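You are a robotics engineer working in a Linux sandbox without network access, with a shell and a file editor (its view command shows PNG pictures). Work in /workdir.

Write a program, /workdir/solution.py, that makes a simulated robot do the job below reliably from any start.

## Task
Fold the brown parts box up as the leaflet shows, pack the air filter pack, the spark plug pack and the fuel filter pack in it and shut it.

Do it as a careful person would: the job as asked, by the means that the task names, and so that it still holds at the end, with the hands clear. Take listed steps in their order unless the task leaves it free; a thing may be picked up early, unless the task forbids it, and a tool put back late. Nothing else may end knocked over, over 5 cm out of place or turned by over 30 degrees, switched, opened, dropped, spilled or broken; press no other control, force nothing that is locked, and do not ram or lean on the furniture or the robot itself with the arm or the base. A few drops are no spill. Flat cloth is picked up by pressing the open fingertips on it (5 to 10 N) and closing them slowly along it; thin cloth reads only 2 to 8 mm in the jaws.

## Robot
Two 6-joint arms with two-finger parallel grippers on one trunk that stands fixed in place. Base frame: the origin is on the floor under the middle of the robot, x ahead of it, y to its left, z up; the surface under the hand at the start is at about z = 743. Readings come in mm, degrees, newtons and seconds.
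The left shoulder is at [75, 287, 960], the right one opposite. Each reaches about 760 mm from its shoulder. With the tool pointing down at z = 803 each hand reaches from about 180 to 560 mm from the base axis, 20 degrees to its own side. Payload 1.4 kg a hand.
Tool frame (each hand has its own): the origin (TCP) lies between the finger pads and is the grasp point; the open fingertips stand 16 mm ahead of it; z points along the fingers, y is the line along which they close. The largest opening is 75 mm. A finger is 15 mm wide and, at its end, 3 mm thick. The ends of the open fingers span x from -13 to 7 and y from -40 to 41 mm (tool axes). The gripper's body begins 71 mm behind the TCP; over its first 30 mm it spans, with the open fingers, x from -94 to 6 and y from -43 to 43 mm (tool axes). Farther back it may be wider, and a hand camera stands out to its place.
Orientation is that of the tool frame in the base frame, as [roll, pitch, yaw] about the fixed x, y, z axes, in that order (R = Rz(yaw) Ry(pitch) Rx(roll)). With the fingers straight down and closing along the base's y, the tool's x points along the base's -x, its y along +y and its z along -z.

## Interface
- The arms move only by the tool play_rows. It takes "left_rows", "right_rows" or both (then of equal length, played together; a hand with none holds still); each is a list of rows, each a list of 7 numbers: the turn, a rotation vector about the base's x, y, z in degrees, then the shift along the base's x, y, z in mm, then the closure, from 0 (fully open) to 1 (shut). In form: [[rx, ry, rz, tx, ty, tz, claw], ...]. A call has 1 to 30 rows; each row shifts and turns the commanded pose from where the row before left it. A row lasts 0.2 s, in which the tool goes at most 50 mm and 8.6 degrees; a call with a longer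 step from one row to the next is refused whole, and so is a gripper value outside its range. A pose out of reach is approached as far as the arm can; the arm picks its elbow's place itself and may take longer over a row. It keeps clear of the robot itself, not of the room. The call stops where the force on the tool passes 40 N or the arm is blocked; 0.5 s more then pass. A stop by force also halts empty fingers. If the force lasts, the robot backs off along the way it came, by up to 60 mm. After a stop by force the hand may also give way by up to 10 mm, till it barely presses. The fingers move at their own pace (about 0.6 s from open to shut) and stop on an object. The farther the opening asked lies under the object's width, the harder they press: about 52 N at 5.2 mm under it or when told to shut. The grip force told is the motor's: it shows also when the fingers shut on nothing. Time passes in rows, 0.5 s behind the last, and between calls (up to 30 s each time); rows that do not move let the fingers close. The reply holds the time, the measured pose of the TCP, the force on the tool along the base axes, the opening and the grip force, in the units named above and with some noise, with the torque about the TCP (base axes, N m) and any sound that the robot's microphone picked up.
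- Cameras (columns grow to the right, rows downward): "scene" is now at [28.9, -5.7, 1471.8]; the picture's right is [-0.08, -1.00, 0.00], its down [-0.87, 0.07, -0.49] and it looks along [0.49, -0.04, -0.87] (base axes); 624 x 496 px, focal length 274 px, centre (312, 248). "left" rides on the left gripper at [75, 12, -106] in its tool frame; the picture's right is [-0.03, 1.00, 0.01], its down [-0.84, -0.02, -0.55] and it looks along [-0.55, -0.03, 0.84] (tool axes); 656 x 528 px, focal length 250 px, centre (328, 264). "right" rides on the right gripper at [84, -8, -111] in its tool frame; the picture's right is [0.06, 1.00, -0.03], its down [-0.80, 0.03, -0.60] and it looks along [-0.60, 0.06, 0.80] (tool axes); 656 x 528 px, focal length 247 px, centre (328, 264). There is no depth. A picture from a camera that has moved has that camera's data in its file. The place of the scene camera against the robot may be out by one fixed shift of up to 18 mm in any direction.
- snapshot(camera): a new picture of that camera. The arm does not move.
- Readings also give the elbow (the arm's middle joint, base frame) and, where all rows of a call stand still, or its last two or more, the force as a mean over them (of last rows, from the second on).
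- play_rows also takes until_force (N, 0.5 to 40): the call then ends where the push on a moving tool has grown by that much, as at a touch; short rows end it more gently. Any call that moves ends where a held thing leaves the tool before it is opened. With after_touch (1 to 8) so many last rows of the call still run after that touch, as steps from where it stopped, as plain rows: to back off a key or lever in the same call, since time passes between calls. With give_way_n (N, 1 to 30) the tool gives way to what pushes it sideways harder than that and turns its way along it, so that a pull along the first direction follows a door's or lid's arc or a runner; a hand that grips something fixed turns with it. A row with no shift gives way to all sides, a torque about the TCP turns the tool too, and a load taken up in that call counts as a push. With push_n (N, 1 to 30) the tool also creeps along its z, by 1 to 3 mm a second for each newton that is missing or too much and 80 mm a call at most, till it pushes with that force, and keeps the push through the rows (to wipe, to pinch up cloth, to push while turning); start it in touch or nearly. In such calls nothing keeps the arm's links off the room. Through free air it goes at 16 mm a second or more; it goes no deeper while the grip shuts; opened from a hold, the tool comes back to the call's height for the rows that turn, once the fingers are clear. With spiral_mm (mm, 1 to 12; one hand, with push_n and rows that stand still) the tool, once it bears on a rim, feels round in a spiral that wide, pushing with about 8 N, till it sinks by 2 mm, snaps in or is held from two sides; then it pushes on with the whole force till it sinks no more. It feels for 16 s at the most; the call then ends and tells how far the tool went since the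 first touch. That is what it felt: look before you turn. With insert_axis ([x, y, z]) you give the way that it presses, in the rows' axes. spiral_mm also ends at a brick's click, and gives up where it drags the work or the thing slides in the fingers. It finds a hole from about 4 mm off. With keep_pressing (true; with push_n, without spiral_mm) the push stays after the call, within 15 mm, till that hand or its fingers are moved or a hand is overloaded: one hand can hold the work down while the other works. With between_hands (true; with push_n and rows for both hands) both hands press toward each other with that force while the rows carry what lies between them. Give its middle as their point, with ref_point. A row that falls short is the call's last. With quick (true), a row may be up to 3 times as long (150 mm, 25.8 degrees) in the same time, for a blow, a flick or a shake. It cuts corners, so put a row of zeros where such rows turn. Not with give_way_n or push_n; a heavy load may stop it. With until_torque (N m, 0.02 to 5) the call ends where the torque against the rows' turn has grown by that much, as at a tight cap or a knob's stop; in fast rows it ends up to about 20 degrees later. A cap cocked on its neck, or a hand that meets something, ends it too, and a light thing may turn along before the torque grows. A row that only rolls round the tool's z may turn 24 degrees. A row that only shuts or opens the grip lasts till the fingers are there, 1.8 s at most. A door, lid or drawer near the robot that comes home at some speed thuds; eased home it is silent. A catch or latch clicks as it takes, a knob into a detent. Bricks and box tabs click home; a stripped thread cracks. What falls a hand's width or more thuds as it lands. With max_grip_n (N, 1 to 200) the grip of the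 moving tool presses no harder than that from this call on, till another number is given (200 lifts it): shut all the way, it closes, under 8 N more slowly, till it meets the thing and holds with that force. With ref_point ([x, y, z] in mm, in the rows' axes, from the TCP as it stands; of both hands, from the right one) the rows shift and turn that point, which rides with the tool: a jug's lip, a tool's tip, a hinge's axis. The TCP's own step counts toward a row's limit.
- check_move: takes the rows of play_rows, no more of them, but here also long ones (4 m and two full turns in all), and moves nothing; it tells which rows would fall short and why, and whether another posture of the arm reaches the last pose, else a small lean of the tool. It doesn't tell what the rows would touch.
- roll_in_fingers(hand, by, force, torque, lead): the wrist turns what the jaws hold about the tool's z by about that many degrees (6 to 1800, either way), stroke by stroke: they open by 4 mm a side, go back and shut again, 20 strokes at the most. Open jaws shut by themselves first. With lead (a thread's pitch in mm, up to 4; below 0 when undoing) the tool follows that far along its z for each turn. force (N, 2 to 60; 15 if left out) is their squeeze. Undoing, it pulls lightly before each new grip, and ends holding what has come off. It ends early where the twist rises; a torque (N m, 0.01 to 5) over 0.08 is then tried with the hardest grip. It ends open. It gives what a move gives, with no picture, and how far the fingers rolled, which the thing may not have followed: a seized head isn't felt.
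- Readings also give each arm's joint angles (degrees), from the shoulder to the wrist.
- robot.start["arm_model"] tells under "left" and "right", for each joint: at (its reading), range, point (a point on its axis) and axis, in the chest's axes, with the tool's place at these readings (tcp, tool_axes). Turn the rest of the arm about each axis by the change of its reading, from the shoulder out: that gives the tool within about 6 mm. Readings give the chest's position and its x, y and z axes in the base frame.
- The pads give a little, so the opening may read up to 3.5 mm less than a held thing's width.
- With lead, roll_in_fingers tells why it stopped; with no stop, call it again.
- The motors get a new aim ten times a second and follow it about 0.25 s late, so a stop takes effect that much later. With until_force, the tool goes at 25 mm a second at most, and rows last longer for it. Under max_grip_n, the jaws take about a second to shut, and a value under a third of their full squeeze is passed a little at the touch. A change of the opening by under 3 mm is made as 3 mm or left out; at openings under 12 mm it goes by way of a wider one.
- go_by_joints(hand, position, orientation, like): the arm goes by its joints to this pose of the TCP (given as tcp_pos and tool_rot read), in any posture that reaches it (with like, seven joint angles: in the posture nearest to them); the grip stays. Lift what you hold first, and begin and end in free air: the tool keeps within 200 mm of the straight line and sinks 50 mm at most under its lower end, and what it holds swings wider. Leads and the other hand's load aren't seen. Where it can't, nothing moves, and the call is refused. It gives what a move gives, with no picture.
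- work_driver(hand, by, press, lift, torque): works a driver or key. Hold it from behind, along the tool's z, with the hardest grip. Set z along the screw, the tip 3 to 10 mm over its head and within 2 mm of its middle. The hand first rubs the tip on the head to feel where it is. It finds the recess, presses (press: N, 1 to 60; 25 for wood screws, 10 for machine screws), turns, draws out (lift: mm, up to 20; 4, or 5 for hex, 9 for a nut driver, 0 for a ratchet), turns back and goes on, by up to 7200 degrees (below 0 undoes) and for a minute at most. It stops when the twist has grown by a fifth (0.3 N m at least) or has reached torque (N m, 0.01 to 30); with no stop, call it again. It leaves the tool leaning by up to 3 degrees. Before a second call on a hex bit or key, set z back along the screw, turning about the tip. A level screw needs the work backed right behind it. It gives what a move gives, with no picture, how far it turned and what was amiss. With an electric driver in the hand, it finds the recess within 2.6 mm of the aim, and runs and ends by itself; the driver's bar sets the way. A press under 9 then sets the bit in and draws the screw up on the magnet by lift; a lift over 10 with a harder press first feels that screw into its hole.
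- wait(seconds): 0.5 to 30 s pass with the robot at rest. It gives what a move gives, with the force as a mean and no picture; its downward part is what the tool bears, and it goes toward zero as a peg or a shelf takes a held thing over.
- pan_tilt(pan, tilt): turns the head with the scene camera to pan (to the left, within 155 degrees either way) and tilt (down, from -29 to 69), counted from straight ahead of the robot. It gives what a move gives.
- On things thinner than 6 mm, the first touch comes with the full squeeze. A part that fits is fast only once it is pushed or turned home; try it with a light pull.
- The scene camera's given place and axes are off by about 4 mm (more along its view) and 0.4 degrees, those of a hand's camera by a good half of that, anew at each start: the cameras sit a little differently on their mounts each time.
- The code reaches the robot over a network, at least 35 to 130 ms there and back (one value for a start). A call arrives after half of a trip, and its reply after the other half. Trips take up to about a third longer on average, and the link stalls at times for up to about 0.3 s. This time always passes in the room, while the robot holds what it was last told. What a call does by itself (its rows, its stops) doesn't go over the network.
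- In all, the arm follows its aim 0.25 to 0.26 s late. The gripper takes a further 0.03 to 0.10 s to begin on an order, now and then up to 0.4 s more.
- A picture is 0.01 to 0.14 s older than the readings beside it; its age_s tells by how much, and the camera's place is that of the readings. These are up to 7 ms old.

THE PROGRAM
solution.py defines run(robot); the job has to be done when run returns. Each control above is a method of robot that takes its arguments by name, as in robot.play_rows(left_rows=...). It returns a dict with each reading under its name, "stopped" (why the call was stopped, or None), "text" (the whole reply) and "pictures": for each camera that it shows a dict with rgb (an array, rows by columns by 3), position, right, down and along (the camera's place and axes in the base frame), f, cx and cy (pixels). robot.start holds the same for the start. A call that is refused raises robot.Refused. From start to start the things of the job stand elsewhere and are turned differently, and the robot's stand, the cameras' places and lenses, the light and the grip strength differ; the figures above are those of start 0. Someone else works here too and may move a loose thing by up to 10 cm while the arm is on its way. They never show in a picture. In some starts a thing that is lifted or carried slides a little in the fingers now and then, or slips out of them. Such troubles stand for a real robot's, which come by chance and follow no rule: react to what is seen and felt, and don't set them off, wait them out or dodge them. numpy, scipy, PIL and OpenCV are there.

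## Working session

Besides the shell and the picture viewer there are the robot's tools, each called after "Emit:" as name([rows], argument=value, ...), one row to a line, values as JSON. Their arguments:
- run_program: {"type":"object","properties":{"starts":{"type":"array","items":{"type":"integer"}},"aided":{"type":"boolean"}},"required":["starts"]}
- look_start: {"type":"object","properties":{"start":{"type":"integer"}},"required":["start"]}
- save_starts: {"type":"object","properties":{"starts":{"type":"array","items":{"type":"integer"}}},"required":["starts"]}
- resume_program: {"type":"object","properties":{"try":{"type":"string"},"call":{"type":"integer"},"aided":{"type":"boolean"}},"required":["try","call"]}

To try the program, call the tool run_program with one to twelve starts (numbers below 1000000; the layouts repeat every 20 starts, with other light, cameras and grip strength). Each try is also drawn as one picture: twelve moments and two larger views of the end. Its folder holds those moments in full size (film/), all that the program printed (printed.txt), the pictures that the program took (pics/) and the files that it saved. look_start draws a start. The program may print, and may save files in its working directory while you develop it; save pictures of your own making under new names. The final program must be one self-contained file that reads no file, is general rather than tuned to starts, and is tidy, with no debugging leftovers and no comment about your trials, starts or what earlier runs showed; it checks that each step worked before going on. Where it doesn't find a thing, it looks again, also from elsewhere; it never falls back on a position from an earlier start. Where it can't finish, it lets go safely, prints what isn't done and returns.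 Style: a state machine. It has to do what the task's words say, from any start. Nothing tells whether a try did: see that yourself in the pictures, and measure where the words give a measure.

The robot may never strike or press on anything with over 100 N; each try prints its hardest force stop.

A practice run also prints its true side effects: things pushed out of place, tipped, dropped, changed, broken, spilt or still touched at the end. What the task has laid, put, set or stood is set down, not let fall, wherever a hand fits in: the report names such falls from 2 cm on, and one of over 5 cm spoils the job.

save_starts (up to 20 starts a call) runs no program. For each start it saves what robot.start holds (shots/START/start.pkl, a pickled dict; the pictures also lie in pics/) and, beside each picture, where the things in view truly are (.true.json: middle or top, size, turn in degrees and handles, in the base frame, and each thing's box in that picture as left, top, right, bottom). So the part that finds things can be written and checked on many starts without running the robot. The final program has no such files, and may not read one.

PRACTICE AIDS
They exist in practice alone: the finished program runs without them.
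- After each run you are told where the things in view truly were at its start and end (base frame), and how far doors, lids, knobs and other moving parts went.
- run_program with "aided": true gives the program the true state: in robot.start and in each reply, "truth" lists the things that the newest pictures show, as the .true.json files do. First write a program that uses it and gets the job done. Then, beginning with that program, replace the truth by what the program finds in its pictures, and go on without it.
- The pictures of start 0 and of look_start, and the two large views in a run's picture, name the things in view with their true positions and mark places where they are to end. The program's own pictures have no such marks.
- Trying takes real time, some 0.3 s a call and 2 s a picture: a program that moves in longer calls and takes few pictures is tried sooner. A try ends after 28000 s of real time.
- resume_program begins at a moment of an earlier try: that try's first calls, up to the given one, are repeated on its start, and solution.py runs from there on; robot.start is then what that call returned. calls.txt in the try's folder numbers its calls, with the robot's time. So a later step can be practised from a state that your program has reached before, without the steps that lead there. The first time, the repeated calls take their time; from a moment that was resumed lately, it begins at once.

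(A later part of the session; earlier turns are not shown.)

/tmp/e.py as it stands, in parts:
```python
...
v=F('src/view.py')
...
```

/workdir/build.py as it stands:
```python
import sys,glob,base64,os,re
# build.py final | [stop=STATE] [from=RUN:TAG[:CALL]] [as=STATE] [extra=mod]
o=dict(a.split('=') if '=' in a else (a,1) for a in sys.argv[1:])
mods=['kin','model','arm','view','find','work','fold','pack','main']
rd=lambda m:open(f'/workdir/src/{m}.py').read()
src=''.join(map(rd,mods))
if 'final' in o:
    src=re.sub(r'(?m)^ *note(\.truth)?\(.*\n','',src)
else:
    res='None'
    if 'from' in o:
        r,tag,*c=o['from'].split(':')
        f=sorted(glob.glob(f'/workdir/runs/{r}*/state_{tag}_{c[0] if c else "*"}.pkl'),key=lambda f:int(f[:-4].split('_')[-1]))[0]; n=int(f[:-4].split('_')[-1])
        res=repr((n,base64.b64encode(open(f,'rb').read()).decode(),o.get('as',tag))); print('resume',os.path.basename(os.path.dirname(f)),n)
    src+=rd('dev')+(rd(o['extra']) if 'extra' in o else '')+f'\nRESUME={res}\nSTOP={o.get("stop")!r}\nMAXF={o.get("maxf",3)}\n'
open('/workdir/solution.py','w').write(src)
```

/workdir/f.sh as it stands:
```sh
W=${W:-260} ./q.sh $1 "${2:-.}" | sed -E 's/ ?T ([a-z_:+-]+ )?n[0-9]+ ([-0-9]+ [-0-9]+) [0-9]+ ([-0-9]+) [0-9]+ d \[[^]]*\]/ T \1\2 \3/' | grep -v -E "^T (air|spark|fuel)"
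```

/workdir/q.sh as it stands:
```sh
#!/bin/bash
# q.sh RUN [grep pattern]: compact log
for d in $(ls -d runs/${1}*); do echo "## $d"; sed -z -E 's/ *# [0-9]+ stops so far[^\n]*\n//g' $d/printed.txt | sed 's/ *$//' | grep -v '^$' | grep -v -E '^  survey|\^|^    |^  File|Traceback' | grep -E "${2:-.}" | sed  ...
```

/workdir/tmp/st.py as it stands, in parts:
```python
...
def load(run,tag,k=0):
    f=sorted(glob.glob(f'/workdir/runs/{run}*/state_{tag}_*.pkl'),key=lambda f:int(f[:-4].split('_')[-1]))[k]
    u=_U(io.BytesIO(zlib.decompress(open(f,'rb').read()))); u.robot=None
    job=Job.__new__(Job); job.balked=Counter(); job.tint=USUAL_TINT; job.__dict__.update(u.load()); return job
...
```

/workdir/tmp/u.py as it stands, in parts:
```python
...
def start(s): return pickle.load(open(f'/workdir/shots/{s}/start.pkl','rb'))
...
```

```bash
cd /workdir && W=150 ./q.sh 102 | head -40
```

```text
## runs/102_start126
== pack call 589 t 941.2
 seek fuel [-6.3 455.9] [65.5 31.6 24.4] 1.3 4
 sight fuel [-3.3 453.4] [3.9 0.9] [65.4 31.8 24.5] 2.0
 pick left (0, -30, 0)
 width 31.6 31.760880656793997
 lack 10.8 31.6
 sight fuel [365.6 360.3] [21.7 30 ] [65.6 31.8 24.5] 0.4
 seek fuel [364.8 355.9] [66 32 24.5] 0.7 7
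 sight fuel [363.3 359.6] [4 1.5] [64.5 31.6 24.3] 0.7
 pick left (180, 20, 0)
 width 31.6 31.56832729449313
 lack 5.9 31.6
 sight fuel [457.7 -79.4] [26.7 20 ] [66.1 31.9 24.5] 0.5
T end n664 403 -67 742 0 0 d [-1 -1 3] rim=90 front=90 inner=89 side-=89 bear-=86 side+=89 bear+=86 fear-=90 fear+=90
T air f [401.0, -67.0, 754.0] 90.0 0 [92.0, 55.0, 22.0]
T spark [347.0, -65.0, 755.0] -90.0 0 [84.0, 25.0, 25.0]
T fuel [460.0, -71.0, 756.0] 90.0 0 [67.0, 32.0, 26.0]
FINAL wings flap=0 wing-=0 rim=90 front=90 inner=89 lid=-0 side-=89 wing+=0 bear-=86 back=0 side+=89 bear+=86 fear-=90 fear+=90
```

```bash
cd /workdir && cp -r src src_bak102 && python3 build.py final && cp solution.py solution_final102.py; ls tmp/*.png | grep -i leaf; python3 - <<'E'
import cv2,glob,json
im=cv2.imread('/workdir/runs/096_start131/film/04_161s.png'); print(im.shape)
h,w=im.shape[:2]
cv2.imwrite('/workdir/tmp/v.png',cv2.resize(im[int(.16*h):int(.43*h),int(.36*w):int(.65*w)],None,fx=5,fy=5,interpolation=cv2.INTER_CUBIC))
E
```

```text
(400, 640, 3)
```

View /workdir/tmp/v.png

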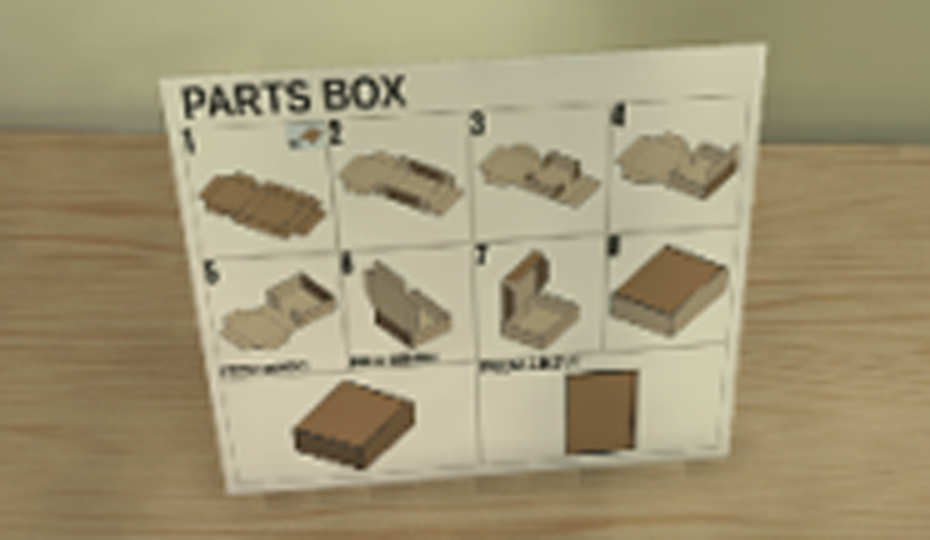

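```bash
cd /workdir
for r in 094_start50 094_start57 094_start101; do ./f.sh $r | sed -n '/== back/,/== shut/p' | grep -v -E "locate|wall|==" | cut -c1-150; done; for d in runs/087_* runs/094_*; do ./f.sh $(basename $d) | sed -n '/== back/,/== shut/p' | grep -E "^T [0-9]" | sed -n 2p | cut -d' ' -f5- | sed -E 's/ ?(wing|bear|flap)[-+]?=[-0-9]+//g' | tr '\n' ';'; done; python3 -c "
import pickle;print(pickle.load(open('shots/7/start.pkl','rb'))['arm_model']['left']['range'])"
```

```text
 flap 2.6
 flap 2.6
 T 400 -82 -1 lid=13 flap=48
 5/0/1 9/0/2 12/0/1 16/0/1 19/0/1 23/0/1 26/0/1 30/0/2 33/0/2 36/0/2 40/0/0 43/0/0 46/0/0 49/0/-1 52/0/-2 55/0/-2 58/0/-2 62/0/-3 66/0/-3 70/0/-2 74/0
 11/2/3 16/1/2 21/1/2 25/1/-0
 T 400 -82 -1 back=90 lid=25 flap=56
 T raise_back 400 -82 -1 back=52 lid=9
 confirm back 22.2 3.1
 T end 400 -82 -1
 flap 2.8
 flap 2.8
 T 408 -82 1 lid=12 flap=50
 7/0/0 12/0/0 17/0/1 23/0/1 27/0/2 32/0/2 37/0/2 42/0/2 46/0/2 50/0/1 55/0/0 59/0/0 63/0/1 68/0/2 72/0/4 77/0/4 82/0/3 86/0/3 91/0/2 95/0/2
 14/2/8 20/1/7 25/1/7
 T 408 -82 1 lid=24 flap=59 back=90
 T raise_back 408 -82 1 lid=9
 confirm back 15.0 3.4
 T end 408 -82 1 back=54
 flap 10.7
 flap 2.6
 T 400 -82 0 lid=13 flap=50
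 7/0/1 11/0/1 16/0/1 20/0/1 24/0/1 28/0/1 32/0/1 36/0/1 40/0/1 43/0/-0 48/0/-0 51/0/-0 55/0/-0 59/0/-1 63/0/-2 67/0/-1 70/0/-1 75/0/0 79/0/-1 83/0/0 8
 16/2/4 22/1/2 26/1/4
 T 400 -82 0 back=90 lid=26 flap=62
 T raise_back 400 -82 0 back=53 lid=10
 confirm back 11.5 -0.6
 T end 400 -83 0
[[-148.0, 173.0], [-88.0, 118.0], [0.0, 0.0], [2.0, 175.0], [-88.0, 88.0], [2.0, 178.0], [-118.0, 118.0]]
```

```bash
cd /workdir && ls && wc -l src/*.py solution.py
```

```text
__pycache__
build.py
dry.py
ed.py
f.sh
k.pkl
p.sh
pics
pr.sh
q.sh
runs
shots
solution.py
solution_final096.py
solution_final102.py
src
src_bak055
src_bak068
src_bak076
src_bak081
src_bak082
src_bak083
src_bak086
src_bak094
src_bak096
src_bak102
start0
tmp
   256 src/arm.py
    84 src/dev.py
    16 src/exp.py
    44 src/exp1.py
    10 src/exp2.py
   106 src/find.py
   398 src/fold.py
   465 src/job.py
    69 src/job0.py
   465 src/job1.py
   103 src/kin.py
   229 src/main.py
    53 src/model.py
   252 src/pack.py
   422 src/view.py
   381 src/work.py
     7 src/x.py
    10 src/y.py
  2140 solution.py
  5510 total
```

```bash
cd /workdir && cat src/main.py && cat build.py && cat src/dev.py
```

```text
# ---- The job, as a state machine ----

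STATES = {"survey": "finding the box and the packs", "clear": "making room", "place": "laying the box ready",
          "sides": "folding the sides up", "ears": "folding the ears in", "front": "rolling the front wall over",
          "lock": "locking its tabs", "pack": "packing", "wings": "folding the wings and the flap",
          "back": "folding the back wall up", "shut": "shutting the lid", "press": "pressing the lid home"}
MOST_FAILURES = 7
MOST_VISITS = 14


class Job(Packer):
    """Each state does what is left of one step, checks it and names the next state."""

    def __init__(self, robot):
        super().__init__(robot)
        self.goal = None
        self.packed = []
        self.visits = Counter()

    def unfolded(self, *names):
        return [name for name in names if self.angles[name] < (50 if name[:4] in ("side", "flap") else 70)]

    def astray(self):
        return gap(self.box @ pose([0, 40, 0]), self.goal @ pose([0, 40, 0]))

    def survey(self):
        self.bench = None
        self.calibrate(self.find_box(), self.before_robot(*WORK_POSES[0]), FAR_STANDS)
        self.seek(PACKS)
        self.bench = Bench(next(self.look_around()), self.box, self.packs.values())
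        self.goal = self.choose_work_pose()
        note("goal", self.goal[:2, 3], np.degrees(self.goal[1, 0]))
        return "clear"

    def clear(self):
        zone = self.work_zone(*[self.on_the_way(self.goal, t) for t in np.linspace(0.1, 1, 10)])
        for name, pack in self.packs.items():
            if name not in self.packed and (zone & self.bench.cover([pack.corners(-5)])).any():
                self.move_pack(name, self.free_spots(name, zone | self.bench.cover(blank_shapes(self.box), 14)))
                self.seek(self.loose_packs())
                return "clear"
        return "place"

    def place(self):
        view = self.find_box()
        shift, turn = self.astray()
        note("off", round(shift), round(turn))
        if shift > 6 + self.visits["place"] or turn > 2.2 + self.visits["place"] / 4:
            self.slide(self.goal, min(11 + 2 * self.visits["place"], 22))
            return "place"
        if not any(self.angles.values()):
            self.calibrate(view, self.box, NEAR_STANDS)
        return "sides"

    def sides(self):
        for name in self.unfolded("side+", "side-"):
            if self.angles[name] < PRIED:
                self.pry(name, self.fore, -35 - 15 * sign_of(name))
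        for name in self.unfolded("side+", "side-"):
            self.fold_side(name)
        return "sides" if self.unfolded("side+", "side-") else "ears"

    def ears(self):
        for hand, ear, stop in ((self.aft, "bear", 162.0), (self.fore, "fear", 154.0)):
            names, holder = self.unfolded(ear + "-", ear + "+"), self.other(hand)
            if names:
                if hand == self.fore and self.angles["inner"] < PRIED:
                    self.pry("inner", hand, -25, 39.0)
                self.park(hand)
                self.hold(holder, (0, 70 * self.end(holder)), self.across(holder, 5, 32), 22.0)
                for name in names:
                    self.fold_ear(name, hand, stop)
                self.park(hand)
                self.let_go(holder)
                return "ears"
        return "front" if self.unfolded("front") else "lock"

    def hold_floor(self):
        self.park(self.fore)
        self.hold(self.aft, (0, 40), self.across(self.aft, 5, 38), 24.0)

    def front(self):
        if self.angles["front"] + self.angles["rim"] + self.angles["inner"] < PRIED:
            self.pry("inner", self.fore, -25, 34.0)
        self.hold_floor()
        self.rig.clicks = 0
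        if self.angles["rim"] < 25:
            self.raise_front()
            self.crease_rim()
        self.roll_front()
        self.latch_front()
        self.withdraw(self.aft)
        return "lock"

    def lock(self):
        rim, R = np.array([0, -76.5, 55.0]), self.across(self.fore)
        self.hover(self.fore, rim, R, claw=1.0)
        self.sight_box(self.fore, 7.0)
        self.confirm(self.fore, "front")
        if self.press_down(self.fore, rim, R, 28.0) < 30:
            raise Trouble("the finger has not met the top of the front wall")
        if self.rig.clicks < 2 and self.visits["lock"] < 3:
            self.hold_floor()
            self.clamp()
            self.latch_front()
            self.withdraw(self.aft)
            return "lock"
        self.rise(self.fore)
        self.confirm(self.fore, "front")
        return "pack"

    def loose_packs(self):
        return [name for name in PACKS if name not in self.packed]

    def pack(self):
        for name in self.loose_packs():
            self.seek([name])
            if not self.is_boxed(name, self.packs[name]):
                self.box_pack(name)
            self.packed.append(name)
        return "wings"

    def wings(self):
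        self.park(*HANDS)
        names = self.unfolded("wing+", "wing-", "flap")
        for name in names:
            if self.angles[name] < PRIED:
                if name != "flap":
                    self.turn_for_wing(name)
                self.pry(name, self.aft, 235 * abs(sign_of(name)), 32.0)
        for name in names:
            self.fold_lid_panel(name)
        return "wings" if names else "back"

    def back(self):
        self.clamp()
        if self.angles["back"] < 10:
            self.lift_lid()
        self.raise_back()
        self.unclamp()
        self.confirm(self.fore, "back")
        return "shut"

    def shut(self):
        self.swing_lid()
        self.judge_lid()
        return "press" if self.angles["back"] + self.angles["lid"] > 155 else "back"

    def press(self):
        top = np.array([0, -58.0, 54.0])
        if self.inspect() < 162:
            raise Trouble("the flap is not tucked in")
        self.hover(self.fore, top, hand_frame(), claw=1.0, height=60)
        self.sight_box(self.fore)
        self.press_down(self.fore, top, hand_frame(), 3.0 + 2 * self.visits["press"])
        if self.inspect() < 175:
            raise Trouble("the lid does not stay down")
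        return "done"

    def judge_lid(self):
        """Reads from the head camera how the back wall and the lid stand."""
        self.park(*HANDS, safe=230)
        view = next(self.look_around())
        self.angles.update(self.judge(view, {"back": (*range(0, 80, 8), 88), "lid": range(0, 91, 10)}))
        if self.locate(view, 10.0) < 0.35:
            raise Trouble("the box is not where it was")

    def inspect(self):
        """Measures from behind the box how far round the nearly shut lid has come; level is 180 degrees."""
        self.park(self.fore)
        self.hover(self.aft, np.array([0, 70, 165.0]), self.across(self.aft, 0, 30), claw=0.0, height=0)
        self.rig.rest()
        self.sight_box(self.aft, 10.0, ["lid"], [{"back": 87.0, "lid": lid} for lid in (68.0, 80.0, 91.0)])
        self.park(self.aft)
        return self.angles["back"] + self.angles["lid"]

    # Trouble

    def stand_clear(self):
        """Sets down what is carried, lets go and takes both hands clear, as far as that goes."""
        holder_last = sorted(HANDS, key=lambda hand: -self.arm[hand].push[2])
        for step in ([self.put_back] if self.load else []) + [partial(self.withdraw, hand) for hand in holder_last]:
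            try:
                step()
            except (Trouble, self.rig.robot.Refused) as trouble:
                print(f"While letting go: {trouble}")
        self.rig.carrying = False

    def take_stock(self, state):
        """Looks at how things stand after a failure; gives the state from which to go on."""
        if state == "survey":
            return state
        if state in ("back", "shut", "press"):
            self.judge_lid()
            return "press" if self.angles["back"] + self.angles["lid"] > 155 else "back"
        if state in ("front", "lock"):
            self.angles["front"] = 45.0
        view = self.find_box()
        if state in ("front", "lock"):
            self.angles.update(self.judge(view, {"front": range(0, 91, 15), "rim": (0, 50, 90)[self.angles["rim"] > 25:], "inner": (10, 50, 90)}))
            state = "front" if self.unfolded("front") else "lock"
        shift, turn = self.astray()
        if state in ("clear", "place") or (shift > 35 or turn > 7 or abs(self.box[0, 3] - 394) > 18) and not self.packed:
            self.seek(PACKS)
            self.visits["place"] = 0
            return "clear"
        return state


def run(robot):
    job, state, failures, failed = Job(robot), "survey", Counter(), False
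    while state != "done":
        if failures[state] >= MOST_FAILURES or job.visits[state] >= MOST_VISITS:
            job.stand_clear()
            print("Not done:", ", ".join(list(STATES.values())[list(STATES).index(state):]) + ".")
            return
        try:
            if failed:
                state, failed = job.take_stock(state), False
            job.visits[state] += 1
            state = getattr(job, state)()
        except (Trouble, robot.Refused) as trouble:
            print(f"Trouble in {STATES[state]}: {trouble}")
            failures[state] += 1
            failed = True
            job.stand_clear()
    print("The box is folded, packed and shut.")
import sys,glob,base64,os,re
# build.py final | [stop=STATE] [from=RUN:TAG[:CALL]] [as=STATE] [extra=mod]
o=dict(a.split('=') if '=' in a else (a,1) for a in sys.argv[1:])
mods=['kin','model','arm','view','find','work','fold','pack','main']
rd=lambda m:open(f'/workdir/src/{m}.py').read()
src=''.join(map(rd,mods))
if 'final' in o:
    src=re.sub(r'(?m)^ *note(\.truth)?\(.*\n','',src)
else:
    res='None'
    if 'from' in o:
        r,tag,*c=o['from'].split(':')
        f=sorted(glob.glob(f'/workdir/runs/{r}*/state_{tag}_{c[0] if c else "*"}.pkl'),key=lambda f:int(f[:-4].split('_')[-1]))[0]; n=int(f[:-4].split('_')[-1])
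        res=repr((n,base64.b64encode(open(f,'rb').read()).decode(),o.get('as',tag))); print('resume',os.path.basename(os.path.dirname(f)),n)
    src+=rd('dev')+(rd(o['extra']) if 'extra' in o else '')+f'\nRESUME={res}\nSTOP={o.get("stop")!r}\nMAXF={o.get("maxf",3)}\n'
open('/workdir/solution.py','w').write(src)

import pickle, base64, zlib, io, traceback, sys, copy
np.set_printoptions(suppress=True, linewidth=200, precision=1)
SHORT = {'left side': 'side-', 'right side': 'side+', 'left front ear': 'fear-', 'right front ear': 'fear+', 'left back ear': 'bear-', 'right back ear': 'bear+', 'front wall': 'front', 'wall top': 'rim', 'inner wall': 'inner', 'back wall': 'back', 'lid': 'lid', 'lid flap': 'flap', 'left lid wing': 'wing-', 'right lid wing': 'wing+'}
class Proxy:
    def __init__(s, robot, n=0):
        s._r = robot; s.n = n; s.start = robot.start; s.Refused = robot.Refused; s.truth = {}; s.t = 0
        s._note(robot.start)
    def _note(s, r):
        for t in r.get('truth', []) or []:
            s.truth[t['name'].replace('brown parts box ', '')] = t
        s.t = r.get('t', s.t)
        known = ('t:', 'every row', 'stops so far', 'chest', 'head', 'taken') + tuple(h + k for h in ('left_', 'right_') for k in ('tcp_pos', 'tool_rot', 'contact_force', 'wrist_torque', 'grip_', 'joint a', 'elbow', 'mean force')) + ('left joints allow', 'right joints allow')
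        for line in r.get('text', '').splitlines():
            if not line.startswith(known): print('   #', s.n, line[:200])
    def __getattr__(s, k):
        f = getattr(s._r, k)
        def g(**kw):
            r = f(**kw); s.n += 1; s._note(r); return r
        return g
class _P(pickle.Pickler):
    def persistent_id(s, o):
        if isinstance(o, Proxy): return 'robot'
        if isinstance(o, type) and o.__name__ in globals() and globals()[o.__name__] is o and o.__module__ == Proxy.__module__: return 'c:' + o.__name__
class _U(pickle.Unpickler):
    def persistent_load(s, i): return s.robot if i == 'robot' else globals()[i[2:]]
def save_state(job, tag):
    f = io.BytesIO(); _P(f).dump(job.__dict__)
    open('state_%s_%d.pkl' % (tag, job.rig.robot.n), 'wb').write(zlib.compress(f.getvalue()))
    open('views.pkl', 'wb').write(pickle.dumps(VIEWS))
def load_state(robot):
    u = _U(io.BytesIO(zlib.decompress(base64.b64decode(RESUME[1])))); u.robot = Proxy(robot, RESUME[0])
    job = Job(u.robot) if 'arm_model' in robot.start else Job.__new__(Job); job.__dict__.update(u.load())
    return job
LAST = {}; VIEWS = []; STOP = None
def true_angles(job):
    swap = {'+': '-', '-': '+'} if job.flip[1, 1] < 0 else {}
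    return {SHORT[k][:-1] + swap.get(SHORT[k][-1], SHORT[k][-1]): t['now'] for k, t in job.rig.robot.truth.items() if k in SHORT}
def note(*a, end='\n'):
    print(' ' if end else '', *a, end=end)
def _truth(job, *cams, tag=''):
    r = job.rig.robot
    if not r.truth: return
    for c in cams or ('scene',): job.look(c); VIEWS[-1]['tag'] = tag
    b = r.truth.get('brown parts box', {})
    print('T', tag, 'n%d' % r.n, *['%.0f' % v for v in (*b['centre'], b['yaw'], b['tilt'])] if b else '', 'd', (job.box[:3, 3] - b['centre']).round() if b else '',
          ' '.join('%s=%.0f' % (k, v) for k, v in true_angles(job).items() if abs(v - LAST.get(k, 0)) > 1.9 and LAST.update({k: v}) is None))
    for k in PACKS:
        t = r.truth.get(k)
        if t and np.abs(np.array(t['centre']) - LAST.get(k, 0)).max() > 2: LAST[k] = t['centre']; print('T  ', k[:5], t['centre'], t['yaw'], t['tilt'], t['size'])
note.truth = _truth
_look = Workplace.look
def _logged_look(job, camera):
    v = _look(job, camera); r = job.rig.robot
    VIEWS.append(dict(n=r.n, cam=camera, C=v.camera(), tint=v.tint, f=v.f, centre=v.centre, gripper=cv2.imencode('.png', v.gripper)[1], box=job.box.copy(), angles=dict(job.angles), true=true_angles(job), tag='',
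                      truth=copy.deepcopy({k: r.truth[k] for k in ('brown parts box', *PACKS) if k in r.truth}), hands={h: (a.true_pose(), a.width, a.q_read.copy()) for h, a in job.arm.items()}))
    return v
Workplace.look = _logged_look
def _after(name):
    f = getattr(Job, name)
    def g(job, *a, **k):
        out = f(job, *a, **k)
        hand = next((x for x in a if isinstance(x, str) and x in HANDS), None)
        _truth(job, 'scene', tag=name + (':' + a[0] if a and isinstance(a[0], str) else ''))
        return out
    setattr(Job, name, g)
for _n in ('fold_side', 'fold_ear', 'crease_rim', 'latch_front', 'press_down', 'fold_lid_panel', 'raise_back', 'swing_lid', 'inspect'): _after(_n)
def run(robot):
    job, state = (load_state(robot), RESUME[2]) if RESUME else (Job(Proxy(robot)), 'survey')
    failures, failed = Counter(), False
    if not hasattr(job, 'balked'): job.balked = Counter()
    try:
        while state not in (None, 'done', STOP) and failures[state] < MAXF and job.visits[state] < 8:
            try:
                if failed: state, failed = job.take_stock(state), False
                print('== ', state, 'call', job.rig.robot.n, 't', job.rig.robot.t); job.visits[state] += 1
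                state = getattr(job, state)()
                _truth(job, tag='end'); save_state(job, state)
            except (Trouble, robot.Refused) as e:
                print('!! Trouble', state, job.rig.robot.n, e, *[f.name for f in traceback.extract_tb(e.__traceback__)][2:]); failures[state] += 1; failed = True
                job.stand_clear(); _truth(job, tag='clear'); save_state(job, 'trouble')
    except Exception: traceback.print_exc(file=sys.stdout); save_state(job, 'error')
    print('FINAL', state, ' '.join('%s=%.0f' % kv for kv in true_angles(job).items()))
    print(' ' * 3000)
```

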